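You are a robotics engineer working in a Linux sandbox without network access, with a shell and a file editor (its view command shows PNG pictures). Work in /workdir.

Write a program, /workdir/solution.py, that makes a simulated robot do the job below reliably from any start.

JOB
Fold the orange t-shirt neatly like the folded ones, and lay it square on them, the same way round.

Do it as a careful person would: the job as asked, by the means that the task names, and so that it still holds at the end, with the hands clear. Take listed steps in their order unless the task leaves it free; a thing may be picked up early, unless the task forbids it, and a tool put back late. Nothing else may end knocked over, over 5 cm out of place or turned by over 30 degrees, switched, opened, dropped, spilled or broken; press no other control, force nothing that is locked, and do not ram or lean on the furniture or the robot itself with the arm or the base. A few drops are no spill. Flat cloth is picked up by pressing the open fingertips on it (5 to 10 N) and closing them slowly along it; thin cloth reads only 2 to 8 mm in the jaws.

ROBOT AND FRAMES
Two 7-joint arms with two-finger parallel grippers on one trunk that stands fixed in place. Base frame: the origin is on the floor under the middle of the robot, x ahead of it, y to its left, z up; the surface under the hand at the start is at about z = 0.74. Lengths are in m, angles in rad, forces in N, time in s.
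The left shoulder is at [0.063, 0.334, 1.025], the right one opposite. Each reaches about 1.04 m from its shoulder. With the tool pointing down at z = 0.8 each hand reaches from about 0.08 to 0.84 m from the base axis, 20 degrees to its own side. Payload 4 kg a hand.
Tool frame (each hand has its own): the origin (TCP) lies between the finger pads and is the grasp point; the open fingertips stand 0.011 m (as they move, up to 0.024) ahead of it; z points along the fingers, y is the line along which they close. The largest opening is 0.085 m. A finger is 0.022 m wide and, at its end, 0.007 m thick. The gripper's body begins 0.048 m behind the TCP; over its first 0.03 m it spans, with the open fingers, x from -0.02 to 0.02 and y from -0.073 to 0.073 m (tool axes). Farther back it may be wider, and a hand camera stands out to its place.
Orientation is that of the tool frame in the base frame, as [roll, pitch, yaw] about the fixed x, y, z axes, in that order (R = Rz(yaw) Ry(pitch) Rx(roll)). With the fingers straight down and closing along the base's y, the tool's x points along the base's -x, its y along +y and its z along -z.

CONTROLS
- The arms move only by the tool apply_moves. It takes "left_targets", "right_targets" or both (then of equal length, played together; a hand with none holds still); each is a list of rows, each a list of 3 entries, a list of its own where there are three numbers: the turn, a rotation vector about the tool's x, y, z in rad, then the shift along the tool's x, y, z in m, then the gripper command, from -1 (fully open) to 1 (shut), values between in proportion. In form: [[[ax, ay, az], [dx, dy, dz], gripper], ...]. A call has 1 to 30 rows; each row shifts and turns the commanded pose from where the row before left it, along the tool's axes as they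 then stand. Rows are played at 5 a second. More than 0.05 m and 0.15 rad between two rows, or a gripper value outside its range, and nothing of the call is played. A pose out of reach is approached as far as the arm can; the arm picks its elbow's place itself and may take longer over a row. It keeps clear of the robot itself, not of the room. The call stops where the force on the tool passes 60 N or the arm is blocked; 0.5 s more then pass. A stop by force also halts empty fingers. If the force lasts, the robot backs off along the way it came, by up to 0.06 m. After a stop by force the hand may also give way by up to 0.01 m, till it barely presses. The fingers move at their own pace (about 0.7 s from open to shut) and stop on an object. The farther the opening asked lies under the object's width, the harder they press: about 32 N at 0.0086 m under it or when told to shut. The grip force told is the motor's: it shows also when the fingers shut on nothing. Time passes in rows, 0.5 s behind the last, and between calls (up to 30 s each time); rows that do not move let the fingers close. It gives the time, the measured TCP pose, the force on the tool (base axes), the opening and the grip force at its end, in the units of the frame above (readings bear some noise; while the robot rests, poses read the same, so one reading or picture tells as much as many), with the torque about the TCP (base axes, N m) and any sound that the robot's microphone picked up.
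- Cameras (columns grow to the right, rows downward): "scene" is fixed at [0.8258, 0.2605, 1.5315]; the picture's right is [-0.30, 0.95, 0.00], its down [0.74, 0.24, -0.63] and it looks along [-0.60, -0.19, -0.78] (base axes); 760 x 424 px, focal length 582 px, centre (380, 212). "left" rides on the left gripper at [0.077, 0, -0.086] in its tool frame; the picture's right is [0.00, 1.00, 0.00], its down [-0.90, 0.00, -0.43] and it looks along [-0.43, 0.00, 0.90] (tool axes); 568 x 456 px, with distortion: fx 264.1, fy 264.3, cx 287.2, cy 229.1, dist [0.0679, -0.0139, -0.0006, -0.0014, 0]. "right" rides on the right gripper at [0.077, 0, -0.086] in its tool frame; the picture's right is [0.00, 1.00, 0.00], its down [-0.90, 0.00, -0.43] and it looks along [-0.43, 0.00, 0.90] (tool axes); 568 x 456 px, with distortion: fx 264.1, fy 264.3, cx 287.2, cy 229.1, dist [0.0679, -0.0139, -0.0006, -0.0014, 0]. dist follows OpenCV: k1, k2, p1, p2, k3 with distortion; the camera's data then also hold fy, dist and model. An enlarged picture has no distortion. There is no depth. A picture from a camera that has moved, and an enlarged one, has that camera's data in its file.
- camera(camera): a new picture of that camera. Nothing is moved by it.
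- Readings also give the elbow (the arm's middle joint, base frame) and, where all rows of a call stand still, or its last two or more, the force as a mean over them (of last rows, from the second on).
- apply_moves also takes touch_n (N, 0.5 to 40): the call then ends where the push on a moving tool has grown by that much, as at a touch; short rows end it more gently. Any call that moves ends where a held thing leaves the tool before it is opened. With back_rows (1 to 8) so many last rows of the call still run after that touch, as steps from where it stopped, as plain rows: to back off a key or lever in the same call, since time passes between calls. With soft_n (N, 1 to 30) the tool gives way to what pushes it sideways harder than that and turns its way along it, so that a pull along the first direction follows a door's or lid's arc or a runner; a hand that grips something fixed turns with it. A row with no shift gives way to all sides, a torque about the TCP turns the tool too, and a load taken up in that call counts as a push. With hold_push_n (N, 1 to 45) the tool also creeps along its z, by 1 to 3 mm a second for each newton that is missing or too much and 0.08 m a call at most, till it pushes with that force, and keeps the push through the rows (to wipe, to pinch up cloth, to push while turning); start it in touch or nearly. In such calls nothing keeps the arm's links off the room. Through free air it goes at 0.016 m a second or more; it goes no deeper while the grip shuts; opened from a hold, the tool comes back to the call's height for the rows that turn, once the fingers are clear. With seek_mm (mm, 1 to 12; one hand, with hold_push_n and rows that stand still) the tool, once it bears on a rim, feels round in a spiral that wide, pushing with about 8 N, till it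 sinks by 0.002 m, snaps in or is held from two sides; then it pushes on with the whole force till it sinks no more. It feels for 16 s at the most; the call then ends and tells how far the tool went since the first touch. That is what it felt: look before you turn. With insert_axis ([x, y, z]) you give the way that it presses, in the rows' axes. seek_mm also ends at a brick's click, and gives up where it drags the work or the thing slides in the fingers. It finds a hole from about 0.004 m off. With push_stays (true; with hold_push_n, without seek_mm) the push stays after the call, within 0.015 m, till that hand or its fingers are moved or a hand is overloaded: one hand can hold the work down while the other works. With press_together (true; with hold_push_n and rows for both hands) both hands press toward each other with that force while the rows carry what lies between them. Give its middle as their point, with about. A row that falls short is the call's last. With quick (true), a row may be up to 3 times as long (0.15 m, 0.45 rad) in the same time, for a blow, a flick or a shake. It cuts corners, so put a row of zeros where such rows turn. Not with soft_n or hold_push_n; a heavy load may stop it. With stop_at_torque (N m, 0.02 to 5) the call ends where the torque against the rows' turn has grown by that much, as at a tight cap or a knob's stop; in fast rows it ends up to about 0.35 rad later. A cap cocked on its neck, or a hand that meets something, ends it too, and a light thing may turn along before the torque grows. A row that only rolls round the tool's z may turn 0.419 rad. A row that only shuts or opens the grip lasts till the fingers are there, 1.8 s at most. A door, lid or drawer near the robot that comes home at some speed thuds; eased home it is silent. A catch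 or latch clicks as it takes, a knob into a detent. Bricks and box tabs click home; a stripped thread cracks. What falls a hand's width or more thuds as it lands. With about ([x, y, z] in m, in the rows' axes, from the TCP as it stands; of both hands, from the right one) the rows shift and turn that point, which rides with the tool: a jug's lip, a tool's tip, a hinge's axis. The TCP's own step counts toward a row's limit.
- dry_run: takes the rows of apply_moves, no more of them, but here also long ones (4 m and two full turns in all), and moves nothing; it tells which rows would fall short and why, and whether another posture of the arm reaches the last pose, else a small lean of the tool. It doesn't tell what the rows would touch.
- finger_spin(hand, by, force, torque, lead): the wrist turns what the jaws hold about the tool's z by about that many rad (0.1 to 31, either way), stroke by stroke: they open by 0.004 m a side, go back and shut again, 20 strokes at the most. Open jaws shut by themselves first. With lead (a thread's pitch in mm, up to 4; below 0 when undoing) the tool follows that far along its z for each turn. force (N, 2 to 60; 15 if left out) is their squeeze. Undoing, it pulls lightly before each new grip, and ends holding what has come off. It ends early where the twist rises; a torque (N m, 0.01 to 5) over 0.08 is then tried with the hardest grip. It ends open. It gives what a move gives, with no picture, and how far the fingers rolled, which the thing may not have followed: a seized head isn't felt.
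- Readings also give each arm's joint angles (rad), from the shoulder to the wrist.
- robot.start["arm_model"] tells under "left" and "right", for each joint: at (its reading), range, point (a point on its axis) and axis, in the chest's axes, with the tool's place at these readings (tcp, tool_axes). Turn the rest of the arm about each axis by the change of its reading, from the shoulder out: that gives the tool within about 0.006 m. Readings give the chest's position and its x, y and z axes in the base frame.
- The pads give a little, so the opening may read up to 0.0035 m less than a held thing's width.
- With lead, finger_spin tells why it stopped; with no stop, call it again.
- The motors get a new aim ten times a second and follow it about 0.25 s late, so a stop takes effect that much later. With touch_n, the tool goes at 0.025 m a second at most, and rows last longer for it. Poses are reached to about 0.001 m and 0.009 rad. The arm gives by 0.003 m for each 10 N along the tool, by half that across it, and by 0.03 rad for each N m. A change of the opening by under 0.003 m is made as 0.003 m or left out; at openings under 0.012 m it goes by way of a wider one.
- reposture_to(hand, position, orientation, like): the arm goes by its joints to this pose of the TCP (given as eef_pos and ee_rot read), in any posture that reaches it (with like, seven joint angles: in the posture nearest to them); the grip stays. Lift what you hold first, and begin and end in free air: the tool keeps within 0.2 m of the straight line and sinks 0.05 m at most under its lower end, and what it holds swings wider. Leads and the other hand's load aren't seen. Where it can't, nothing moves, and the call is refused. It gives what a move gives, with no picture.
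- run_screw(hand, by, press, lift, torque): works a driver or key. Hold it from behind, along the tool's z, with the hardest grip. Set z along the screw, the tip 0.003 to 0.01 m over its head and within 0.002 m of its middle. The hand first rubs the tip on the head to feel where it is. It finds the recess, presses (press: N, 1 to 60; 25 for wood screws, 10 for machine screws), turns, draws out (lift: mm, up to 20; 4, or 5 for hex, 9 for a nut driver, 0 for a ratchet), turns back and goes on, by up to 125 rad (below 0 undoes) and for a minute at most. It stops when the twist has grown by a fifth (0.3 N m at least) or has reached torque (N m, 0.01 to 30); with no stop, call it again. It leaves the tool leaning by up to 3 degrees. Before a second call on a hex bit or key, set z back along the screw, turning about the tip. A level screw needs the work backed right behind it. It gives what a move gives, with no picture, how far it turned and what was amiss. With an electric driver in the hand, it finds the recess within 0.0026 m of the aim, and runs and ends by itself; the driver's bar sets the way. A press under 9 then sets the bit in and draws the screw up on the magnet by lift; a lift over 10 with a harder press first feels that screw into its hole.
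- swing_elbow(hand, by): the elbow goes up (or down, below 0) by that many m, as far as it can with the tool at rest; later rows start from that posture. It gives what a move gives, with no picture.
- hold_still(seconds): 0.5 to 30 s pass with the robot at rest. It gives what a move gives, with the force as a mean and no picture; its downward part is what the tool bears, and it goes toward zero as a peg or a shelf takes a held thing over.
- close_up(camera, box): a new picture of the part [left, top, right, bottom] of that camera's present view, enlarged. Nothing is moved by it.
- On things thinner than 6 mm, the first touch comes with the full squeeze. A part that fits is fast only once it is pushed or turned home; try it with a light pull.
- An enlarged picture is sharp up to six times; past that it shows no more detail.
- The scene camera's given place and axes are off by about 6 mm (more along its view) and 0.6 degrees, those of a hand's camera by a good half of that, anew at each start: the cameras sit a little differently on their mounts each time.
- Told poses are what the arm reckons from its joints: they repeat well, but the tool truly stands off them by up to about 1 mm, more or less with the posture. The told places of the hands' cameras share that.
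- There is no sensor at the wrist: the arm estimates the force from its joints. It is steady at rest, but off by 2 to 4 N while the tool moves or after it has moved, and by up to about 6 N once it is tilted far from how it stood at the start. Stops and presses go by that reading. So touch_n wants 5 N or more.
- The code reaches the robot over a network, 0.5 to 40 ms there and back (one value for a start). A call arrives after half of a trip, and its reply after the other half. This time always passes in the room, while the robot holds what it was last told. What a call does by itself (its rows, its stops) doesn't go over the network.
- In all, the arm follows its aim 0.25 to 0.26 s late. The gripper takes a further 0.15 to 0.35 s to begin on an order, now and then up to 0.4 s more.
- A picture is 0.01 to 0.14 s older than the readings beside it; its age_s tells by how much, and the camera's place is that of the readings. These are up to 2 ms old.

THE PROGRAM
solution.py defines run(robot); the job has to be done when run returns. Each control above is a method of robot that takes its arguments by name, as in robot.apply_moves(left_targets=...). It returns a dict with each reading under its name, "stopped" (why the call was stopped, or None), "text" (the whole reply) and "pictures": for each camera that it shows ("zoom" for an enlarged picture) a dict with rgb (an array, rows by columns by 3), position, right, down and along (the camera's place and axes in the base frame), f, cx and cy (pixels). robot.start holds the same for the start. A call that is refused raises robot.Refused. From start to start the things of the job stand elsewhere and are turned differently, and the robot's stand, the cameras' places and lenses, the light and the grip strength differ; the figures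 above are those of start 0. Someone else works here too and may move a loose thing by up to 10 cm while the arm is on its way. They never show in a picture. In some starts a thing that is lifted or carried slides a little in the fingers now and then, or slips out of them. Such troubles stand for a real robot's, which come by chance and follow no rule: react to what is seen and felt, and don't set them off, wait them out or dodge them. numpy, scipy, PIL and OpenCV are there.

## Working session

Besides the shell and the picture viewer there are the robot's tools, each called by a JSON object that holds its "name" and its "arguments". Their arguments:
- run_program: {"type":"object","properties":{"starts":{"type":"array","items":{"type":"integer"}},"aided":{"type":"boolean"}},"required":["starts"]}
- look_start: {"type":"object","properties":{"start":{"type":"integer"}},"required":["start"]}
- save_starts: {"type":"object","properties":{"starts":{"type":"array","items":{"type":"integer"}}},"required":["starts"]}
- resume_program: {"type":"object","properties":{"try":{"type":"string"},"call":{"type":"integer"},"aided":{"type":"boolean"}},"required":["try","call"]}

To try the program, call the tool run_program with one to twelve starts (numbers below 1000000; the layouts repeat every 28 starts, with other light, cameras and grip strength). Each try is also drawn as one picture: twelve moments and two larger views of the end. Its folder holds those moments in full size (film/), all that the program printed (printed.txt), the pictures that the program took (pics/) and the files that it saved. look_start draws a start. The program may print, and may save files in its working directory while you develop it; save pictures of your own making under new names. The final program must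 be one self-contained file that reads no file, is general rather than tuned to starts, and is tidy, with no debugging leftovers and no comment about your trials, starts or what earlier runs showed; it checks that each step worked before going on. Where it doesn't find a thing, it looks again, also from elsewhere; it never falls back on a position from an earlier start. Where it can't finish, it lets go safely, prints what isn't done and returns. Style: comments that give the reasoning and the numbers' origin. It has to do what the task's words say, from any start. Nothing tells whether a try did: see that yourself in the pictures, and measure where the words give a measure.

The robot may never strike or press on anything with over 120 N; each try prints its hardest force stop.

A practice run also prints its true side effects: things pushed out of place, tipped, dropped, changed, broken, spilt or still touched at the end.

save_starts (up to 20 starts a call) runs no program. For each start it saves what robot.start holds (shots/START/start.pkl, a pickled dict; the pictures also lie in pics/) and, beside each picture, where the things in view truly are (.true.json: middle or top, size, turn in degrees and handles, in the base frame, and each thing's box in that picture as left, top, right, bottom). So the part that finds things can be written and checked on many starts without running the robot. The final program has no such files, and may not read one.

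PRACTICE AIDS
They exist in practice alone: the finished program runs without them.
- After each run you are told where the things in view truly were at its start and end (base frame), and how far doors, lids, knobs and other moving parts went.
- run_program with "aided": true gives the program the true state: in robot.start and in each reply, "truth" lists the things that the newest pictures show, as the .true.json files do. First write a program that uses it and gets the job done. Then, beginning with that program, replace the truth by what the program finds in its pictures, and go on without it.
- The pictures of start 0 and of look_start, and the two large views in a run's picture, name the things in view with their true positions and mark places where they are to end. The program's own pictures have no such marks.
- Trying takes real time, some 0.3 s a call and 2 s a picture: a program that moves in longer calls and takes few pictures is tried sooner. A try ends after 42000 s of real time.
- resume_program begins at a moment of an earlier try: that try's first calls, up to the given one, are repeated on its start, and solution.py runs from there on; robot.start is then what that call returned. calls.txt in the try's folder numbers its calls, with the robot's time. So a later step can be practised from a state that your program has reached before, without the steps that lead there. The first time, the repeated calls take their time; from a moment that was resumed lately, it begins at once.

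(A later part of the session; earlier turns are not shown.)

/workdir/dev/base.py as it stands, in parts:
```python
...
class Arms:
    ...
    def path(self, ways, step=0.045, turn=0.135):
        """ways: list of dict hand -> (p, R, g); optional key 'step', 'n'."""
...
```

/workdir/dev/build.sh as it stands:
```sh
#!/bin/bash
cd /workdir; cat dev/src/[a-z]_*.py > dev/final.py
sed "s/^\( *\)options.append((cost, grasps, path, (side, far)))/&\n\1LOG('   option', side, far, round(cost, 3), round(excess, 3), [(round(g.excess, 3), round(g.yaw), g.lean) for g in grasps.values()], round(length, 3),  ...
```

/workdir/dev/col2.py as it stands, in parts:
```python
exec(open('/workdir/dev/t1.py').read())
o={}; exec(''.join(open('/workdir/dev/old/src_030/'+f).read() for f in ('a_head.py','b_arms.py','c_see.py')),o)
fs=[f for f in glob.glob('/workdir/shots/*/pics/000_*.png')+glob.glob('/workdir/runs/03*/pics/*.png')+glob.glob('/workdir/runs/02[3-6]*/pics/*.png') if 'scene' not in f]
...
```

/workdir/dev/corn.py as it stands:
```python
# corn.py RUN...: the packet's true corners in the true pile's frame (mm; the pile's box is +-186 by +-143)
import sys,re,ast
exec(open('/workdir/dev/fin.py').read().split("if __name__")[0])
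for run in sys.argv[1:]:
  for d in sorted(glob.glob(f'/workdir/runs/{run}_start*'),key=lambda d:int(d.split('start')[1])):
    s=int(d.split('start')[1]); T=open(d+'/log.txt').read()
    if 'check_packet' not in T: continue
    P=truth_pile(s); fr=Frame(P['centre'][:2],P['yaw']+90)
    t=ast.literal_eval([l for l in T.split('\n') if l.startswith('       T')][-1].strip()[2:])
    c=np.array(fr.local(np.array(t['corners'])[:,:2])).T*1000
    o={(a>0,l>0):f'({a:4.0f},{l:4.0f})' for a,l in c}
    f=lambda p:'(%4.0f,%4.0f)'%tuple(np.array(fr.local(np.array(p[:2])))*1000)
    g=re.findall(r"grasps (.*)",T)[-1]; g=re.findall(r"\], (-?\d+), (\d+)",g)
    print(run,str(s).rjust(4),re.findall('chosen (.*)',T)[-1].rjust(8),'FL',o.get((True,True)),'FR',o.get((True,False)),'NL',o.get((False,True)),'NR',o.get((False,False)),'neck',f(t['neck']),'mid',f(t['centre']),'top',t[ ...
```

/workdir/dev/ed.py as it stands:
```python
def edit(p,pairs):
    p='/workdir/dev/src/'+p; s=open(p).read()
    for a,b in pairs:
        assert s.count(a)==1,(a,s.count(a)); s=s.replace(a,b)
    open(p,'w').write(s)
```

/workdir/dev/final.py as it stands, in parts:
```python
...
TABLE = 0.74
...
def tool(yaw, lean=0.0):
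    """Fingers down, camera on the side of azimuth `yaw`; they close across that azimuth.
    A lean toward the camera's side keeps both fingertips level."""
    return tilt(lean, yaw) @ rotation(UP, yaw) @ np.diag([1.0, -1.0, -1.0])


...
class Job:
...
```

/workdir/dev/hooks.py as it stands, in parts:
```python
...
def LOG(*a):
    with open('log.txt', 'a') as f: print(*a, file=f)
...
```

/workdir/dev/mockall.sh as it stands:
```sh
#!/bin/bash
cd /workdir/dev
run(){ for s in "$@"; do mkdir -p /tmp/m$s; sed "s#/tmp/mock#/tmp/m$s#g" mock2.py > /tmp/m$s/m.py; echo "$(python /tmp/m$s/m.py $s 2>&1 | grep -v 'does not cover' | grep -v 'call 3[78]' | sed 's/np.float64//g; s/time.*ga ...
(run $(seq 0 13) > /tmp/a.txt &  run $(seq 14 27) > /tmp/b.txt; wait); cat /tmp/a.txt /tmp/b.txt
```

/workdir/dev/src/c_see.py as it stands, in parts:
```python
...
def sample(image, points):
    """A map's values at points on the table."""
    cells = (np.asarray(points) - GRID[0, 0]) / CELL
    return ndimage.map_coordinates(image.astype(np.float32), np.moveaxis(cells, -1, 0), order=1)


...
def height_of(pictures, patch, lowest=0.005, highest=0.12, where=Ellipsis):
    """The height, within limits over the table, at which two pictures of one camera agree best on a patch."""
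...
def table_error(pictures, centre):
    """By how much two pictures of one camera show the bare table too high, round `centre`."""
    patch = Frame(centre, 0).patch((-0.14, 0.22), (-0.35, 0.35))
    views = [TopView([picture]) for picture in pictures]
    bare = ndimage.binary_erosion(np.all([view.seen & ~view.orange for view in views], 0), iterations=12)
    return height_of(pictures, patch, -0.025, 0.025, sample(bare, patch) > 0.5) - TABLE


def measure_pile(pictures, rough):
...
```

```bash
cd /workdir; python - <<'EOF'
import sys; sys.path.insert(0,'dev')
from ed import edit
edit('c_see.py',[('''    """By how much two pictures of one camera show the bare table too high, round `centre`."""
''','''    """By how much two pictures of one camera show the bare table round `centre` too high;
    nothing if hardly any of it is bare."""
'''),('''    bare = ndimage.binary_erosion(np.all([view.seen & ~view.orange for view in views], 0), iterations=12)
    return height_of(pictures, patch, -0.025, 0.025, sample(bare, patch) > 0.5) - TABLE
''','''    bare = ndimage.binary_erosion(np.all([view.seen & ~view.orange for view in views], 0), iterations=12)
    bare = sample(bare, patch) > 0.5
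    return height_of(pictures, patch, -0.025, 0.025, bare) - TABLE if bare.mean() > 0.03 else 0.0
''')])
EOF
cat > dev/var.py <<'EOF'
def setup(robot): pass
def vary(v): LOG('variant', v, '')
_cal = Job.calibrate
def calibrate(self, hand):
    _cal(self, hand); LOG('   offset', hand, np.round(tool(0, 9) @ self.arms.camera_offset[hand] * 1000, 1))
Job.calibrate = calibrate
EOF
bash dev/build.sh; awk 'length>120{print FILENAME": "FNR}' dev/final.py; grep -n "height_of\|calibrate\|shift_between" dev/mock*.py; cd dev; ./mockall.sh 2>&1 | sed 's/SHORT call[^]]*\][^]]*\]//g' | cut -c1-170; grep -h offset /tmp/m3/log.txt /tmp/m11/log.txt
```

```text
   start 0  ((0.103), 122) cpu 13   1 right 0.015 0.005 6 30 0 9| 1 left 0.005 0.005 0 0 0 0| -1 right 0.047 0.007 0 0 0 0| -1 left 0.04 0.0 0 0 0 0| 1 left| END 
   start 1  ((0.121), 124) cpu 13   1 right 0.008 0.004 6 18 0 0| 1 left 0.001 0.001 0 0 0 0| -1 right 0.045 0.005 0 0 0 0| -1 left 0.041 0.001 0 0 0 0| 1 left| END 
start 2  ((0.113), 121) cpu 12   1 right 0.017 0.004 6 33 0 12| 1 left 0.009 0.009 0 0 0 0| -1 right 0.046 0.006 0 0 0 0| -1 left 0.042 0.002 0 6 0 0| 1 left| END 
   start 3  ((0.103), 121) cpu 11   1 right 0.014 0.006 6 27 0 6| 1 left 0.0 0.0 0 0 0 0| -1 right 0.045 0.005 0 0 0 0| -1 left 0.044 0.004 0 0 0 0| 1 left| END 
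start 4  ((0.123), 123) cpu 12   1 right 0.01 0.007 6 15 0 0| 1 left 0.001 0.001 0 0 0 0| -1 right 0.045 0.005 0 0 0 0| -1 left 0.041 0.001 0 0 0 0| 1 left| END 
start 5  ((0.134), 126) cpu 12   1 right 0.01 0.005 6 21 0 0| 1 left 0.004 0.004 0 0 0 0| -1 right 0.044 0.004 0 0 0 0| -1 left 0.042 0.002 0 0 0 0| 1 left| END 
start 6  ((0.106), 121) cpu 14   1 right 0.019 0.004 12 33 -6 6| 1 left 0.005 0.005 0 0 0 0| -1 right 0.045 0.005 0 0 0 0| -1 left 0.043 0.003 0 0 0 0| 1 left| END 
   start 7  ((0.113), 121) cpu 13   1 right 0.01 0.003 6 24 0 6| 1 left 0.003 0.003 0 0 0 0| -1 right 0.046 0.006 0 0 0 0| -1 left 0.043 0.0 -6 12 0 0| 1 left| END 
start 8  ((0.112), 121) cpu 10   1 right 0.024 0.003 12 39 0 15| 1 left 0.001 0.001 0 0 0 0| -1 right 0.045 0.005 0 0 0 0| -1 left 0.043 0.003 0 3 0 0| 1 left| END 
start 9  ((0.108), 121) cpu 12   1 right 0.014 0.005 6 27 0 6| 1 left 0.001 0.001 0 0 0 0| -1 right 0.049 0.009 0 0 0 0| -1 left 0.04 0.0 0 0 0 0| 1 left| END 
   start 10  ((0.13), 122) cpu 11   1 right 0.011 0.006 0 21 0 6| 1 left 0.053 0.053 0 0 0 0| -1 right 0.046 0.006 0 0 0 0| -1 left 0.088 0.046 0 15 0 0| 1 right| END 
start 11  ((0.138), 131) cpu 14   1 right 0.137 0.003 0.048 48 60 0 0| 1 left 0.068 0.004 0 0 36 60| -1 right 0.055 0.001 6 33 0 15| -1 left 0.05 0.002 0 0 12 21| -1 left
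start 12  ((0.135), 128) cpu 13   1 right 0.007 0.006 0 6 0 0| 1 left 0.016 0.016 0 0 0 0| -1 right 0.047 0.007 0 0 0 0| -1 left 0.043 0.003 0 0 0 0| 1 right| END 
   start 13  ((0.127), 121) cpu 12   1 right 0.017 0.006 6 30 0 9| 1 left 0.028 0.028 0 0 0 0| -1 right 0.043 0.003 0 0 0 0| -1 left 0.061 0.02 0 9 0 0| 1 right| END 
      start 14  ((0.129), 139) cpu 12   1 right 0.041 0.04 0 9 0 0| 1 left 0.057 0.057 0 0 0 0| -1 right 0.045 0.005 0 0 0 0| -1 left 0.072 0.031 0 12 0 0| 1 right| END 
start 15  ((0.1), 81) cpu 12   1 right 0.22 0.022 0.098 54 60 0 0| 1 left 0.102 0.005 0 0 54 57| -1 right 0.094 0.004 12 39 -36 18| -1 left 0.064 0.004 0 0 30 3| -1 left|
start 16  ((0.126), 139) cpu 11   1 right 0.006 0.005 0 9 0 0| 1 left 0.042 0.042 0 0 0 0| -1 right 0.045 0.005 0 0 0 0| -1 left 0.064 0.022 0 12 0 0| 1 right| END 
start 17  ((0.129), 121) cpu 13   1 right 0.008 0.004 0 18 0 0| 1 left 0.004 0.004 0 0 0 0| -1 right 0.048 0.008 0 0 0 0| -1 left 0.043 0.003 0 0 0 0| 1 left| END 
start 18  ((0.127), 127) cpu 13   1 right 0.019 0.019 0 6 0 0| 1 left 0.086 0.086 0 0 0 0| -1 right 0.046 0.006 0 0 0 0| -1 left 0.11 0.067 -6 15 0 0| 1 right| END 
start 19  ((0.152), 129) cpu 13   1 right 0.119 0.002 0.003 60 60 0 0| 1 left 0.119 0.008 0 0 60 57| -1 right 0.045 0.001 6 18 0 0| -1 left 0.043 0.003 0 0 0 0| -1 left| 
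   start 20  ((0.13), 138) cpu 14   1 right 0.009 0.009 0 0 0 0| 1 left 0.058 0.058 0 0 0 0| -1 right 0.047 0.007 0 0 0 0| -1 left 0.082 0.04 0 12 0 0| 1 right| END 
   start 21  ((0.137), 127) cpu 13   1 right 0.004 0.004 0 0 0 0| 1 left 0.053 0.053 0 0 0 0| -1 right 0.048 0.008 0 0 0 0| -1 left 0.078 0.038 0 3 0 0| 1 right| END 
   start 22  ((0.13), 140) cpu 11   1 right 0.009 0.009 0 0 0 0| 1 left 0.032 0.032 0 0 0 0| -1 right 0.049 0.009 0 0 0 0| -1 left 0.048 0.008 0 3 0 0| 1 right| END 
start 23  ((0.114), 121) cpu 11   1 right 0.012 0.007 6 21 0 0| 1 left 0.002 0.002 0 0 0 0| -1 right 0.048 0.008 0 0 0 0| -1 left 0.043 0.003 0 0 0 0| 1 left| END 
   start 24  ((0.125), 124) cpu 12   1 right 0.013 0.008 0 21 0 0| 1 left 0.001 0.001 0 0 0 0| -1 right 0.048 0.008 0 0 0 0| -1 left 0.041 0.001 0 0 0 0| 1 left| END 
start 25  ((0.111), 121) cpu 12   1 right 0.023 0.005 12 36 0 12| 1 left 0.002 0.002 0 0 0 0| -1 right 0.044 0.004 0 0 0 0| -1 left 0.043 0.003 0 3 0 0| 1 left| END 
start 26  ((0.131), 126) cpu 12   1 right 0.023 0.022 0 12 0 0| 1 left 0.102 0.102 0 0 0 0| -1 right 0.045 0.005 0 0 0 0| -1 left 0.135 0.086 -6 27 0 6| 1 right| END 
start 27  ((0.105), 123) cpu 11   1 right 0.118 0.006 6 36 -66 15| 1 left 0.003 0.003 0 0 0 0| -1 right 0.048 0.008 0 0 0 0| -1 left 0.044 0.004 0 0 0 0| 1 left| END 
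   offset left [-0.  0. -2.]
   offset right [  0.   0. -23.]
   offset left [ 0. -0.  1.]
   offset right [ -0.   0. -24.]
```

```bash
cd /workdir; cat dev/mock2.py | head -90
```

```text
"""Kinematics and drawn pictures: catches exceptions, unreachable rows and arms too near each other."""
import sys, os, pickle, json, glob, importlib.util, time
sys.path.insert(0, '/workdir/dev')
import numpy as np, cv2
from scipy.spatial.transform import Rotation as Rot
from base import Kin, HANDS, LAY
from mock import Mock
HALF = [(0, .0685), (-.025, .10), (-.034, .143), (-.075, .235), (-.2, .29), (-.28, .27), (-.28, .237), (-.687, .22)]
def shirt(lo=-1, hi=1):
    p = [(-.02, 0), (-.015, .04)] + HALF
    p = np.array(p + [(a, -b) for a, b in p[::-1]]); p[:, 1] = p[:, 1].clip(lo, hi); return p
def place(p, o, a):
    c, s = np.cos(np.radians(a)), np.sin(np.radians(a)); return np.asarray(p) @ np.array([[c, s], [-s, c]]) + o
class M(Mock):
    def __init__(self, s):
        super().__init__(s); L = LAY[int(s) % 28]; self.k = 0; self.held = False; self.gap = (9,)
        self.xe = min((0.22, 0.27, 0.32, 0.37), key=lambda x: abs(L['c'][0] - 0.255 - x)); self.xe = min(self.xe, L['c'][0] - 0.24)
        q = shirt(-.138, .138); q[:, 0] = q[:, 0].clip(-.356, 1) + .178; self.pile = place(q, L['p'], L['yaw'] + 90)
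        self.cloth = place([(.17, .07), (.15, 0), (.17, -.07), (.14, -.19), (.07, -.2), (.06, -.11), (-.23, -.04), (-.15, .1), (-.07, .1), (-.07, .18), (.12, .15)], L['c'], 0)
        rng = np.random.default_rng(0); self.tex = cv2.GaussianBlur(rng.normal(1, .5, (700, 1000)).astype(np.float32), (0, 0), 2)
    def apply_moves(self, left_targets=None, right_targets=None, **kw):
        n = len(left_targets or right_targets)
        for i in range(n):
            if i == 0: P = {h: self.K[h].fk(self.q[h])[:2] for h in HANDS}; worst = {}
            for h, rows in zip(HANDS, (left_targets, right_targets)):
                if not rows: continue
                a, d, g = rows[i]; p, R = P[h]
                assert np.linalg.norm(d) <= (0.15 if kw.get('quick') else 0.05) and np.linalg.norm(a) <= 0.15 and -1 <= g <= 1 and n <= 30
                P[h] = p + R @ d, R @ Rot.from_rotvec(a).as_matrix()
                self.q[h], e = self.K[h].ik(*P[h], self.q[h], margin=0.0, iters=25)
                if e > max(0.003, worst.get(h, (0,))[0]): worst[h] = (round(e, 3), i, np.round(P[h][0], 3), np.round(self.q[h], 2))
                self.w[h] = max(0.006, (1 - g) / 2 * 0.085)
            pts = []
            for h in HANDS:
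                p, R, _, pt = self.K[h].fk(self.q[h]); c = np.array([pt[1], pt[3], pt[5], p - 0.15 * R[:, 2]]); pts.append(np.linspace(c[:-1], c[1:], 10).reshape(-1, 3))
            self.gap = min(self.gap, (round(np.linalg.norm(pts[0][:, None] - pts[1], axis=2).min(), 3), self.n + 1))
            shut = self.w["left"] < 0.007
            if self.held and not shut: self.release(P)
            self.held = shut
        for h in worst: print('  SHORT call', self.n + 1, 'phase', self.k, h, *worst[h])
        self.t += 0.2 * n + 0.5
        return self.reply()
    def release(self, P):
        self.k += 1; l, r = (P[h][0] + 0.02 * P[h][1][:, 2] for h in HANDS); m = (l + r)[:2] / 2
        if self.k == 1: self.cloth = place([(0, .225), (0, -.225), (.5, -.28), (.5, .28)], (self.xe + .1, m[1]), 2)
        if self.k == 2: self.o = m + (0.667, 0); self.cloth = place(shirt(), self.o, 0)
        if self.k == 3: q = shirt(); q[:, 0] = q[:, 0].clip(-.356, 1); self.cloth = place(q, m + (0.34, 0), 0)
        if self.k == 4: self.cloth = self.pile
        print('   release', self.k, np.round(l, 3), np.round(r, 3), 't', round(self.t)) if os.environ.get('V') else 0
    def camera(self, camera):
        r = self.reply(); base = self.start['pictures'][camera]
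        if camera == 'scene': r['pictures'] = {camera: base}; return r
        p, R = self.K[camera].fk(self.q[camera])[:2]
        pic = dict(dist=np.zeros(5), f=264.0, cx=284.0, cy=228.0, position=p + R @ [.077, 0, -.086], right=R[:, 1], down=R @ [-.9026, 0, -.4305], along=R @ [-.4305, 0, .9026])
        u, v = np.meshgrid(np.arange(568) + .5, np.arange(456) + .5)
        ray = ((u - 284) / 264)[..., None] * pic['right'] + ((v - 228) / 264)[..., None] * pic['down'] + pic['along']
        def look(z, img):
            h = pic['position'] + ray * ((z - pic['position'][2]) / np.minimum(ray[..., 2:], -1e-3))
            return cv2.remap(img, ((h[..., 1] + 1) / .002).astype(np.float32), (h[..., 0] / .002).astype(np.float32), cv2.INTER_LINEAR)
        def poly(q): m = np.zeros((700, 1000), np.float32); cv2.fillPoly(m, [np.round(np.c_[(q[:, 1] + 1), q[:, 0]] / .002).astype(np.int32)], 1); return m
        tab = poly(np.array([(self.xe, -1), (self.xe + .815, -1), (self.xe + .815, 1), (self.xe, 1)]))
        im = 60 + look(.74, tab)[..., None] * np.array([105, 90, 70.]); o = np.array([220, 115, 55.])
        a = look(.742, poly(self.cloth) * tab)[..., None]; im = im * (1 - a) + a * o
        a = look(.772, poly(self.pile))[..., None]; im = im * (1 - a) + a * o * look(.772, self.tex)[..., None]
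        pic['rgb'] = im.clip(0, 255).astype(np.uint8); r['pictures'] = {camera: pic}; return r
if __name__ == '__main__':
    os.makedirs('/tmp/mock', exist_ok=True); os.chdir('/tmp/mock')
    spec = importlib.util.spec_from_file_location('sol', '/workdir/solution.py'); m = importlib.util.module_from_spec(spec); spec.loader.exec_module(m)
    for s in sys.argv[1:]:
        open('log.txt', 'w'); r = M(s); t = time.time(); m.run(r); print('start', s, 'time', round(r.t), 'calls', r.n, 'releases', r.k, 'gap', r.gap, 'cpu', round(time.time() - t))
```

```bash
cd /workdir; sed -i "s/im = 60 + look(.74, tab)\[..., None\]/im = 60 + look(.74, tab * self.tex)[..., None]/" dev/mock2.py; cd dev; for s in 3 11; do mkdir -p /tmp/m$s; sed "s#/tmp/mock#/tmp/m$s#g" mock2.py > /tmp/m$s/m.py; python /tmp/m$s/m.py $s 2>&1 | cut -c1-150; grep -h 'offset\|  pile' /tmp/m$s/log.txt | head -3; done; cp -r src old/src_039
```

```text
Not done: the shirt lies on the pile, but does not cover it.
start 3 time 203 calls 147 releases 4 gap (np.float64(0.107), 121) cpu 11
   offset left [0. 0. 0.]
   offset right [0. 0. 0.]
   pile True [ 0.58 -0.32] 3.3 [0.355 0.277 0.772] table 0.2680000000000001 1.084000000000001
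Not done: the shirt lies on the pile, but does not cover it.
start 11 time 210 calls 149 releases 4 gap (np.float64(0.134), 131) cpu 11
   offset left [0. 0. 0.]
   offset right [0. 0. 0.]
   pile True [ 0.614 -0.101] -9.1 [0.355 0.279 0.772] table 0.3680000000000002 1.184000000000001
```

{"name": "run_program", "arguments": {"starts": [4032,4033,4035,4037,4040,4046,4047,4049,4051,4053,4055,4058], "aided": true}}

```text
start 4032: the program ran to its end; ended at 232 s after 144 calls; force stops 0; side effects: none; picture: runs/039_start4032/film.png
truly, at the start (base frame, m): orange t-shirt middle [0.511, 0.134, 0.764], its own corners (two of the hem, then the upper outer ends) [[0.356, 0.224, 0.742], [0.297, 0.131, 0.755], [0.569, -0.054, 0.741], [0.439, 0.22, 0.775]], the middle of its top edge [0.665, 0.136, 0.742], 27% lying open; folded orange t-shirt middle [0.544, -0.301, 0.769], turned -88.0 degrees
truly, at the end (base frame, m): orange t-shirt middle [0.525, -0.3, 0.792], its own corners (two of the hem, then the upper outer ends) [[0.649, -0.201, 0.784], [0.637, -0.291, 0.781], [0.606, -0.297, 0.78], [0.563, -0.335, 0.801]], the middle of its top edge [0.714, -0.3, 0.781], 30% lying open; folded orange t-shirt middle [0.544, -0.301, 0.769], turned -88.0 degrees
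The shirt lies folded on the pile.

start 4033: the program ran to its end; ended at 241 s after 144 calls; force stops 0; side effects: none; picture: runs/039_start4033/film.png
truly, at the start (base frame, m): orange t-shirt middle [0.484, 0.097, 0.764], its own corners (two of the hem, then the upper outer ends) [[0.349, 0.215, 0.742], [0.273, 0.135, 0.755], [0.505, -0.099, 0.741], [0.429, 0.195, 0.775]], the middle of its top edge [0.636, 0.069, 0.742], 27% lying open; folded orange t-shirt middle [0.534, -0.328, 0.769], turned -98.0 degrees; folded orange t-shirt middle [0.538, -0.339, 0.749], turned -100.0 degrees
truly, at the end (base frame, m): orange t-shirt middle [0.519, -0.33, 0.792], its own corners (two of the hem, then the upper outer ends) [[0.67, -0.288, 0.781], [0.651, -0.367, 0.78], [0.582, -0.346, 0.78], [0.549, -0.379, 0.799]], the middle of its top edge [0.7, -0.347, 0.781], 28% lying open; folded orange t-shirt middle [0.534, -0.327, 0.769], turned -98.0 degrees
The shirt lies folded on the pile.

start 4035: the program ran to its end; ended at 238 s after 142 calls; force stops 0; side effects: none; picture: runs/039_start4035/film.png
truly, at the start (base frame, m): orange t-shirt middle [0.537, 0.101, 0.764], its own corners (two of the hem, then the upper outer ends) [[0.396, 0.212, 0.742], [0.325, 0.129, 0.755], [0.567, -0.093, 0.741], [0.478, 0.197, 0.775]], the middle of its top edge [0.69, 0.081, 0.742], 27% lying open; folded orange t-shirt middle [0.581, -0.318, 0.769], turned -87.0 degrees; folded orange t-shirt middle [0.586, -0.323, 0.749], turned -89.0 degrees
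truly, at the end (base frame, m): orange t-shirt middle [0.566, -0.319, 0.792], its own corners (two of the hem, then the upper outer ends) [[0.703, -0.254, 0.781], [0.708, -0.356, 0.781], [0.642, -0.32, 0.78], [0.59, -0.348, 0.801]], the middle of its top edge [0.749, -0.302, 0.781], 29% lying open; folded orange t-shirt middle [0.581, -0.318, 0.769], turned -87.0 degrees
The shirt lies folded on the pile.

start 4037: the program ran to its end; ended at 239 s after 144 calls; force stops 0; side effects: none; picture: runs/039_start4037/film.png
truly, at the start (base frame, m): orange t-shirt middle [0.523, 0.101, 0.764], its own corners (two of the hem, then the upper outer ends) [[0.372, 0.198, 0.742], [0.309, 0.108, 0.755], [0.572, -0.09, 0.741], [0.455, 0.19, 0.775]], the middle of its top edge [0.677, 0.096, 0.742], 27% lying open; folded orange t-shirt middle [0.515, -0.341, 0.769], turned -88.0 degrees; folded orange t-shirt middle [0.52, -0.347, 0.749], turned -90.0 degrees
truly, at the end (base frame, m): orange t-shirt middle [0.502, -0.341, 0.793], its own corners (two of the hem, then the upper outer ends) [[0.628, -0.288, 0.781], [0.635, -0.372, 0.781], [0.564, -0.366, 0.78], [0.557, -0.375, 0.808]], the middle of its top edge [0.681, -0.326, 0.781], 28% lying open; folded orange t-shirt middle [0.515, -0.341, 0.769], turned -88.0 degrees
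The shirt lies folded on the pile.

start 4040: the program ran to its end; ended at 232 s after 144 calls; force stops 0; side effects: none; picture: runs/039_start4040/film.png
truly, at the start (base frame, m): orange t-shirt middle [0.559, 0.165, 0.764], its own corners (two of the hem, then the upper outer ends) [[0.399, 0.246, 0.742], [0.345, 0.15, 0.755], [0.627, -0.02, 0.741], [0.482, 0.247, 0.775]], the middle of its top edge [0.713, 0.176, 0.742], 27% lying open; folded orange t-shirt middle [0.524, -0.279, 0.769], turned -92.0 degrees; folded orange t-shirt middle [0.529, -0.29, 0.749], turned -95.0 degrees
truly, at the end (base frame, m): orange t-shirt middle [0.514, -0.275, 0.791], its own corners (two of the hem, then the upper outer ends) [[0.638, -0.213, 0.781], [0.636, -0.308, 0.795], [0.584, -0.282, 0.786], [0.549, -0.315, 0.801]], the middle of its top edge [0.697, -0.276, 0.781], 29% lying open; folded orange t-shirt middle [0.524, -0.279, 0.769], turned -92.0 degrees
The shirt lies folded on the pile.

start 4046: the program ran to its end; ended at 243 s after 146 calls; force stops 0; side effects: none; picture: runs/039_start4046/film.png
truly, at the start (base frame, m): orange t-shirt middle [0.508, -0.006, 0.764], its own corners (two of the hem, then the upper outer ends) [[0.359, 0.094, 0.742], [0.294, 0.005, 0.755], [0.553, -0.197, 0.741], [0.441, 0.085, 0.775]], the middle of its top edge [0.662, -0.013, 0.742], 27% lying open; folded orange t-shirt middle [0.53, -0.454, 0.769], turned -69.0 degrees; folded orange t-shirt middle [0.534, -0.464, 0.749], turned -72.0 degrees
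truly, at the end (base frame, m): orange t-shirt middle [0.515, -0.465, 0.792], its own corners (two of the hem, then the upper outer ends) [[0.628, -0.348, 0.781], [0.636, -0.448, 0.781], [0.581, -0.479, 0.78], [0.593, -0.477, 0.801]], the middle of its top edge [0.681, -0.394, 0.781], 29% lying open; folded orange t-shirt middle [0.53, -0.454, 0.769], turned -69.0 degrees
The shirt lies folded on the pile.

start 4047: the program ran to its end; ended at 296 s after 177 calls; force stops 0; side effects: none; picture: runs/039_start4047/film.png
truly, at the start (base frame, m): orange t-shirt middle [0.57, 0.497, 0.764], its own corners (two of the hem, then the upper outer ends) [[0.425, 0.603, 0.742], [0.356, 0.517, 0.755], [0.607, 0.304, 0.741], [0.507, 0.591, 0.775]], the middle of its top edge [0.723, 0.483, 0.742], 27% lying open; folded orange t-shirt middle [0.604, 0.052, 0.769], turned -80.0 degrees; folded orange t-shirt middle [0.609, 0.053, 0.749], turned -83.0 degrees
truly, at the end (base frame, m): orange t-shirt middle [0.59, 0.054, 0.791], its own corners (two of the hem, then the upper outer ends) [[0.72, 0.086, 0.781], [0.707, -0.019, 0.788], [0.622, 0.06, 0.786], [0.677, 0.123, 0.78]], the middle of its top edge [0.772, 0.084, 0.781], 31% lying open
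In fold_onto_pile: the arms cannot follow the path.
The shirt lies folded on the pile.

start 4049: the program ran to its end; ended at 251 s after 145 calls; force stops 0; side effects: none; picture: runs/039_start4049/film.png
truly, at the start (base frame, m): orange t-shirt middle [0.497, 0.082, 0.764], its own corners (two of the hem, then the upper outer ends) [[0.348, 0.182, 0.742], [0.283, 0.094, 0.755], [0.542, -0.109, 0.741], [0.431, 0.173, 0.775]], the middle of its top edge [0.651, 0.074, 0.742], 27% lying open; folded orange t-shirt middle [0.47, -0.346, 0.769], turned -80.0 degrees; folded orange t-shirt middle [0.474, -0.346, 0.749], turned -82.0 degrees
truly, at the end (base frame, m): orange t-shirt middle [0.453, -0.349, 0.794], its own corners (two of the hem, then the upper outer ends) [[0.577, -0.247, 0.781], [0.562, -0.354, 0.781], [0.543, -0.377, 0.786], [0.489, -0.384, 0.808]], the middle of its top edge [0.631, -0.308, 0.781], 28% lying open; folded orange t-shirt middle [0.469, -0.346, 0.769], turned -80.0 degrees
The shirt lies folded on the pile.

start 4051: the program ran to its end; ended at 19 s after 12 calls; force stops 0; side effects: none; picture: runs/039_start4051/film.png
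truly, at the start (base frame, m): orange t-shirt middle [0.466, 0.391, 0.764], its own corners (two of the hem, then the upper outer ends) [[0.308, 0.475, 0.742], [0.252, 0.38, 0.755], [0.531, 0.205, 0.741], [0.391, 0.474, 0.775]], the middle of its top edge [0.621, 0.399, 0.742], 27% lying open; folded orange t-shirt middle [0.524, -0.039, 0.769], turned -91.0 degrees; folded orange t-shirt middle [0.53, -0.049, 0.749], turned -94.0 degrees
truly, at the end (base frame, m): orange t-shirt middle [0.466, 0.391, 0.764], its own corners (two of the hem, then the upper outer ends) [[0.308, 0.475, 0.742], [0.252, 0.38, 0.755], [0.531, 0.205, 0.741], [0.391, 0.474, 0.775]], the middle of its top edge [0.621, 0.399, 0.742], 27% lying open
Not done: the arms cannot follow the path.

start 4053: the program ran to its end; ended at 249 s after 149 calls; force stops 0; side effects: none; picture: runs/039_start4053/film.png
truly, at the start (base frame, m): orange t-shirt middle [0.49, -0.027, 0.764], its own corners (two of the hem, then the upper outer ends) [[0.34, 0.071, 0.742], [0.276, -0.019, 0.755], [0.537, -0.218, 0.741], [0.422, 0.063, 0.775]], the middle of its top edge [0.644, -0.033, 0.742], 27% lying open; folded orange t-shirt middle [0.507, -0.449, 0.769], turned -103.0 degrees; folded orange t-shirt middle [0.509, -0.454, 0.749], turned -105.0 degrees
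truly, at the end (base frame, m): orange t-shirt middle [0.491, -0.45, 0.792], its own corners (two of the hem, then the upper outer ends) [[0.641, -0.42, 0.781], [0.61, -0.523, 0.781], [0.567, -0.476, 0.78], [0.538, -0.503, 0.801]], the middle of its top edge [0.667, -0.48, 0.781], 29% lying open; folded orange t-shirt middle [0.507, -0.449, 0.769], turned -103.0 degrees
The shirt lies folded on the pile.

start 4055: the program ran to its end; ended at 263 s after 151 calls; force stops 0; side effects: none; picture: runs/039_start4055/film.png
truly, at the start (base frame, m): orange t-shirt middle [0.508, 0.094, 0.764], its own corners (two of the hem, then the upper outer ends) [[0.355, 0.187, 0.742], [0.294, 0.095, 0.755], [0.562, -0.096, 0.741], [0.438, 0.181, 0.775]], the middle of its top edge [0.663, 0.093, 0.742], 27% lying open; folded orange t-shirt middle [0.5, -0.356, 0.769], turned -98.0 degrees; folded orange t-shirt middle [0.504, -0.368, 0.749], turned -100.0 degrees
truly, at the end (base frame, m): orange t-shirt middle [0.495, -0.344, 0.791], its own corners (two of the hem, then the upper outer ends) [[0.626, -0.286, 0.783], [0.608, -0.419, 0.784], [0.585, -0.37, 0.78], [0.555, -0.39, 0.794]], the middle of its top edge [0.657, -0.345, 0.781], 31% lying open; folded orange t-shirt middle [0.5, -0.356, 0.769], turned -98.0 degrees
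Not done: the shirt lies on the pile, but stands out over its edges.

start 4058: the program ran to its end; ended at 238 s after 144 calls; force stops 0; side effects: none; picture: runs/039_start4058/film.png
truly, at the start (base frame, m): orange t-shirt middle [0.592, -0.063, 0.764], its own corners (two of the hem, then the upper outer ends) [[0.449, 0.046, 0.742], [0.379, -0.038, 0.755], [0.625, -0.256, 0.741], [0.531, 0.032, 0.775]], the middle of its top edge [0.745, -0.08, 0.742], 27% lying open; folded orange t-shirt middle [0.567, -0.469, 0.769], turned -91.0 degrees; folded orange t-shirt middle [0.573, -0.479, 0.749], turned -93.0 degrees
truly, at the end (base frame, m): orange t-shirt middle [0.554, -0.476, 0.793], its own corners (two of the hem, then the upper outer ends) [[0.656, -0.401, 0.784], [0.674, -0.515, 0.783], [0.63, -0.484, 0.78], [0.618, -0.473, 0.802]], the middle of its top edge [0.731, -0.471, 0.781], 29% lying open; folded orange t-shirt middle [0.567, -0.469, 0.769], turned -91.0 degrees
The shirt lies folded on the pile.
```

```bash
cd /workdir; cut -c1-330 runs/039_start4051/log.txt; echo; python dev/corn.py 039; grep -H "offset\|  pile" runs/039_*/log.txt | awk -F: '{print $1,$2}' | sed 's/runs.039_start//; s/.log.txt//' | awk '/offset/ || !seen[$1]++' | cut -c1-110
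```

```text
#1 [   19s] t=6.5 repos0 l [0.403, 0.605, 1.039] w=0.0852 F=[-0.3, -1.1, 0.3] r [0.518, -0.45, 1.203] w=0.0852 F=[0.7, 1.8, -0.2] 
       J [-0.49, 0.32, 0.27, 1.5, -0.09, 1.33, -2.38] [-0.2, 0.29, 0.14, 1.02, -0.09, 1.68, 0.31]
       T {'centre': [0.466, 0.391, 0.764], 'corners': [[0.635, 0.473, 0.743], [0.39, 0.564, 0.742], [0.241, 0.347, 0.756], [0.579, 0.191, 0.743]], 'top_z': 0.823, 'own_corners': [[0.308, 0.475, 0.742], [0.252, 0.38, 0.755], [0.531, 0.205, 0.741], [0.391, 0.474, 0.775]], 'lies_open': 0.27, 'neck': [0.621, 0.399, 0.742]}
#2 [   22s] t=7.5 apply2 l [0.403, 0.605, 1.039] w=0.0852 F=[-0.3, -1.0, 0.3] r [0.518, -0.45, 1.203] w=0.0852 F=[0.8, 1.9, -0.2] 
       J [-0.49, 0.32, 0.27, 1.5, -0.09, 1.33, -2.38] [-0.2, 0.29, 0.14, 1.02, -0.09, 1.68, 0.31]
#3 [   33s] t=11.2 apply17 l [0.428, 0.441, 1.128] w=0.0852 F=[-1.3, -0.6, 0.5] r [0.517, -0.45, 1.202] w=0.0852 F=[1.4, 1.0, -0.6] ['left hand out of reach, approached as far as the arm can: row 9 (row 9: joint 6, 7 at its end (1 is at the shoulder); short by 0.006 m and 0.035 rad)']
       J [0.51, 0.78, 1.97, 1.42, -0.81, 2.05, -3.06] [-0.2, 0.29, 0.14, 1.02, -0.09, 1.68, 0.31]
#4 [   37s] t=12.7 apply9 l [0.427, 0.44, 1.128] w=0.0852 F=[-0.6, -0.4, 2.0] r [0.517, -0.45, 1.202] w=0.0852 F=[1.4, 1.1, -0.6] ['left hand out of reach, approached as far as the arm can: row 1 (row 1: joint 6, 7 at its end (1 is at the shoulder); short by 0.016 m and 0.087 rad)']
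       J [0.52, 0.78, 1.97, 1.42, -0.81, 2.05, -3.06] [-0.2, 0.29, 0.14, 1.02, -0.09, 1.68, 0.31]
#5 [   39s] t=13.4 apply9 l [0.427, 0.439, 1.128] w=0.0852 F=[0.7, 1.0, 0.3] r [0.517, -0.45, 1.202] w=0.0852 F=[0.9, 1.3, -0.5] ['left hand out of reach, approached as far as the arm can: row 1 (row 1: joint 6, 7 at its end (1 is at the shoulder); short by 0.016 m and 0.087 rad)']
       J [0.52, 0.78, 1.98, 1.43, -0.81, 2.05, -3.06] [-0.2, 0.29, 0.14, 1.02, -0.09, 1.68, 0.31]
#6 [   41s] t=14.2 apply9 l [0.426, 0.439, 1.128] w=0.0852 F=[0.1, 0.7, 0.8] r [0.517, -0.45, 1.202] w=0.0852 F=[1.0, 1.3, -0.4] ['left hand out of reach, approached as far as the arm can: row 1 (row 1: joint 6, 7 at its end (1 is at the shoulder); short by 0.016 m and 0.087 rad)']
       J [0.53, 0.78, 1.98, 1.43, -0.81, 2.05, -3.06] [-0.2, 0.29, 0.14, 1.02, -0.09, 1.68, 0.31]
#7 [   43s] t=14.9 apply9 l [0.426, 0.439, 1.128] w=0.0852 F=[-1.0, -0.2, 0.1] r [0.517, -0.45, 1.202] w=0.0852 F=[1.0, 1.3, -0.4] ['left hand out of reach, approached as far as the arm can: row 1 (row 1: joint 6, 7 at its end (1 is at the shoulder); short by 0.016 m and 0.087 rad)']
       J [0.53, 0.78, 1.99, 1.43, -0.81, 2.05, -3.07] [-0.2, 0.29, 0.14, 1.02, -0.09, 1.68, 0.31]
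#8 [   46s] t=15.7 apply9 l [0.426, 0.438, 1.128] w=0.0852 F=[-1.0, 0.6, 2.1] r [0.517, -0.45, 1.202] w=0.0852 F=[0.8, 1.1, -0.5] ['left hand out of reach, approached as far as the arm can: row 1 (row 1: joint 6, 7 at its end (1 is at the shoulder); short by 0.016 m and 0.087 rad)']
       J [0.53, 0.79, 2.01, 1.44, -0.82, 2.05, -3.06] [-0.2, 0.29, 0.14, 1.02, -0.09, 1.68, 0.31]
#9 [   47s] t=16.4 apply1 l [0.426, 0.438, 1.128] w=0.0852 F=[-0.8, 0.9, 2.3] r [0.517, -0.45, 1.202] w=0.0852 F=[0.9, 1.0, -0.5] 
       J [0.53, 0.78, 2.01, 1.44, -0.82, 2.05, -3.06] [-0.2, 0.29, 0.14, 1.02, -0.09, 1.68, 0.31]
#10 [   49s] t=17.1 apply1 l [0.426, 0.438, 1.128] w=0.0852 F=[-0.9, 0.8, 2.1] r [0.517, -0.45, 1.202] w=0.0852 F=[0.9, 1.1, -0.4] 
       J [0.53, 0.78, 2.01, 1.44, -0.82, 2.05, -3.06] [-0.2, 0.29, 0.14, 1.02, -0.09, 1.68, 0.31]
#11 [   51s] t=17.9 apply1 l [0.426, 0.438, 1.128] w=0.0852 F=[-0.6, 0.9, 2.2] r [0.517, -0.45, 1.202] w=0.0852 F=[1.0, 1.0, -0.4] 
       J [0.53, 0.78, 2.01, 1.44, -0.82, 2.05, -3.06] [-0.2, 0.29, 0.14, 1.02, -0.09, 1.68, 0.31]
#12 [   54s] t=18.6 apply1 l [0.426, 0.438, 1.128] w=0.0852 F=[-0.5, 0.7, 2.4] r [0.517, -0.45, 1.202] w=0.0852 F=[0.8, 1.0, -0.4] 
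       J [0.53, 0.78, 2.01, 1.44, -0.82, 2.05, -3.06] [-0.2, 0.29, 0.14, 1.02, -0.09, 1.68, 0.31]

039 4032   1 left FL ( 141, 146) FR ( 160,-131) NL (-177, 149) NR (-193,-101) neck ( 170,  -5) mid ( -19,   2) top 0.819 [('0', '0'), ('0', '0')] mine (  -3,   4)
039 4033   1 left FL ( 139, 143) FR ( 152,-133) NL (-183, 127) NR (-175,-123) neck ( 167,   4) mid ( -15,  -4) top 0.818 [('0', '0'), ('0', '0')] mine (  -2,   1)
039 4035   1 left FL ( 142, 145) FR ( 159,-144) NL (-176, 138) NR (-176,-123) neck ( 169,   7) mid ( -15,  -0) top 0.825 [('-1', '0'), ('-1', '0')] mine (  -4,   1)
039 4037   1 left FL ( 146, 149) FR ( 159,-136) NL (-177, 137) NR (-152,-113) neck ( 166,   9) mid ( -13,   0) top 0.833 [('-1', '0'), ('-1', '0')] mine (  -3,   1)
039 4040   1 left FL ( 143, 149) FR ( 168,-133) NL (-184, 135) NR (-172,-125) neck ( 173,   9) mid ( -10,   4) top 0.819 [('-1', '0'), ('-1', '0')] mine (  -2,   2)
039 4046  1 right FL ( 146, 145) FR ( 143,-142) NL (-180, 127) NR (-164,-140) neck ( 162,   2) mid ( -18,  -5) top 0.823 [('1', '0'), ('1', '0')] mine (  -2,   2)
039 4047 -1 right FL ( 164, 161) FR ( 132,-146) NL (-170, 123) NR (-181,-141) neck ( 171,   2) mid ( -13,   4) top 0.825 [('12', '39'), ('18', '21')] mine (  -1,   6)
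039 4049   1 left FL ( 144, 146) FR ( 156,-132) NL (-179, 132) NR (-178,-101) neck ( 166,   9) mid ( -16,  -0) top 0.831 [('0', '0'), ('0', '0')] mine (  -3,   2)
039 4053  1 right FL ( 129, 155) FR ( 158,-141) NL (-186, 124) NR (-180,-109) neck ( 163,   6) mid ( -15,  -5) top 0.825 [('1', '0'), ('1', '0')] mine (  -1,  -1)
039 4055   1 left FL ( 149, 176) FR ( 178,-136) NL (-186, 142) NR (-161,-112) neck ( 154,  33) mid (  -7,  11) top 0.821 [('0', '0'), ('0', '0')] mine (  -2,   2)
039 4058  1 right FL ( 131, 151) FR ( 155,-136) NL (-184, 123) NR (-156,-138) neck ( 164,   1) mid ( -13,  -7) top 0.827 [('0', '9'), ('0', '0')] mine (  -4,  -2)
4032    offset left [1.6 1.8 0. ]
4032    offset right [-0.7 -0.5  8. ]
4032    pile True [ 0.541 -0.297] 1.1 [0.355 0.274 0.778] table 0.2180000000000001 1.040000000000001
4033    offset left [-1.6  1.6 -2. ]
4033    offset right [-0.9  1.4 -4. ]
4033    pile True [ 0.532 -0.327] -7.6 [0.354 0.275 0.774] table 0.2200000000000001 1.038000000000001
4035    offset left [-2.1  1.4 -8. ]
4035    offset right [-5.3  0.7 -1. ]
4035    pile True [ 0.577 -0.317] 2.5 [0.354 0.274 0.774] table 0.2680000000000001 1.086000000000001
4037    offset left [-0.7 -1.4 -2. ]
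4037    offset right [ 1.6 -0.7 -4. ]
4037    pile True [ 0.512 -0.34 ] 2.2 [0.357 0.276 0.772] table 0.2680000000000001 1.088000000000001
4040    offset left [4.2 1.8 3. ]
4040    offset right [6.5 1.4 5. ]
4040    pile True [ 0.522 -0.277] -1.5 [0.357 0.278 0.773] table 0.27000000000000013 1.086000000000001
4046    offset left [ 2.1  3.2 -1. ]
4046    offset right [ 1.6 -0.9 -5. ]
4046    pile True [ 0.527 -0.453] 20.6 [0.357 0.277 0.776] table 0.2180000000000001 1.036000000000001
4047    offset left [-3.9 -0.5 -6. ]
4047    offset right [-3.2  3.  -2. ]
4047    pile True [0.602 0.058] 8.4 [0.355 0.282 0.775] table 0.3220000000000002 1.140000000000001
4049    offset left [1.8 3.2 7. ]
4049    offset right [-1.8  7.4  1. ]
4049    pile True [ 0.466 -0.345] 10.6 [0.355 0.274 0.775] table 0.2200000000000001 1.040000000000001
4053    offset left [1.4 1.4 0. ]
4053    offset right [0.5 0.9 3. ]
4053    pile True [ 0.506 -0.45 ] -12.3 [0.357 0.277 0.774] table 0.22200000000000011 1.040000000000001
4055    offset left [-3.5 -2.1 -7. ]
4055    offset right [-4.8 -1.6 -0. ]
4055    pile True [ 0.498 -0.354] -7.9 [0.355 0.276 0.772] table 0.22200000000000011 1.038000000000001
4058    offset left [ -7.4  -1.6 -12. ]
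4058    offset right [-2.3 -2.8 -3. ]
4058    pile True [ 0.563 -0.471] 0.0 [0.356 0.277 0.774] table 0.31800000000000017 1.136000000000001
```

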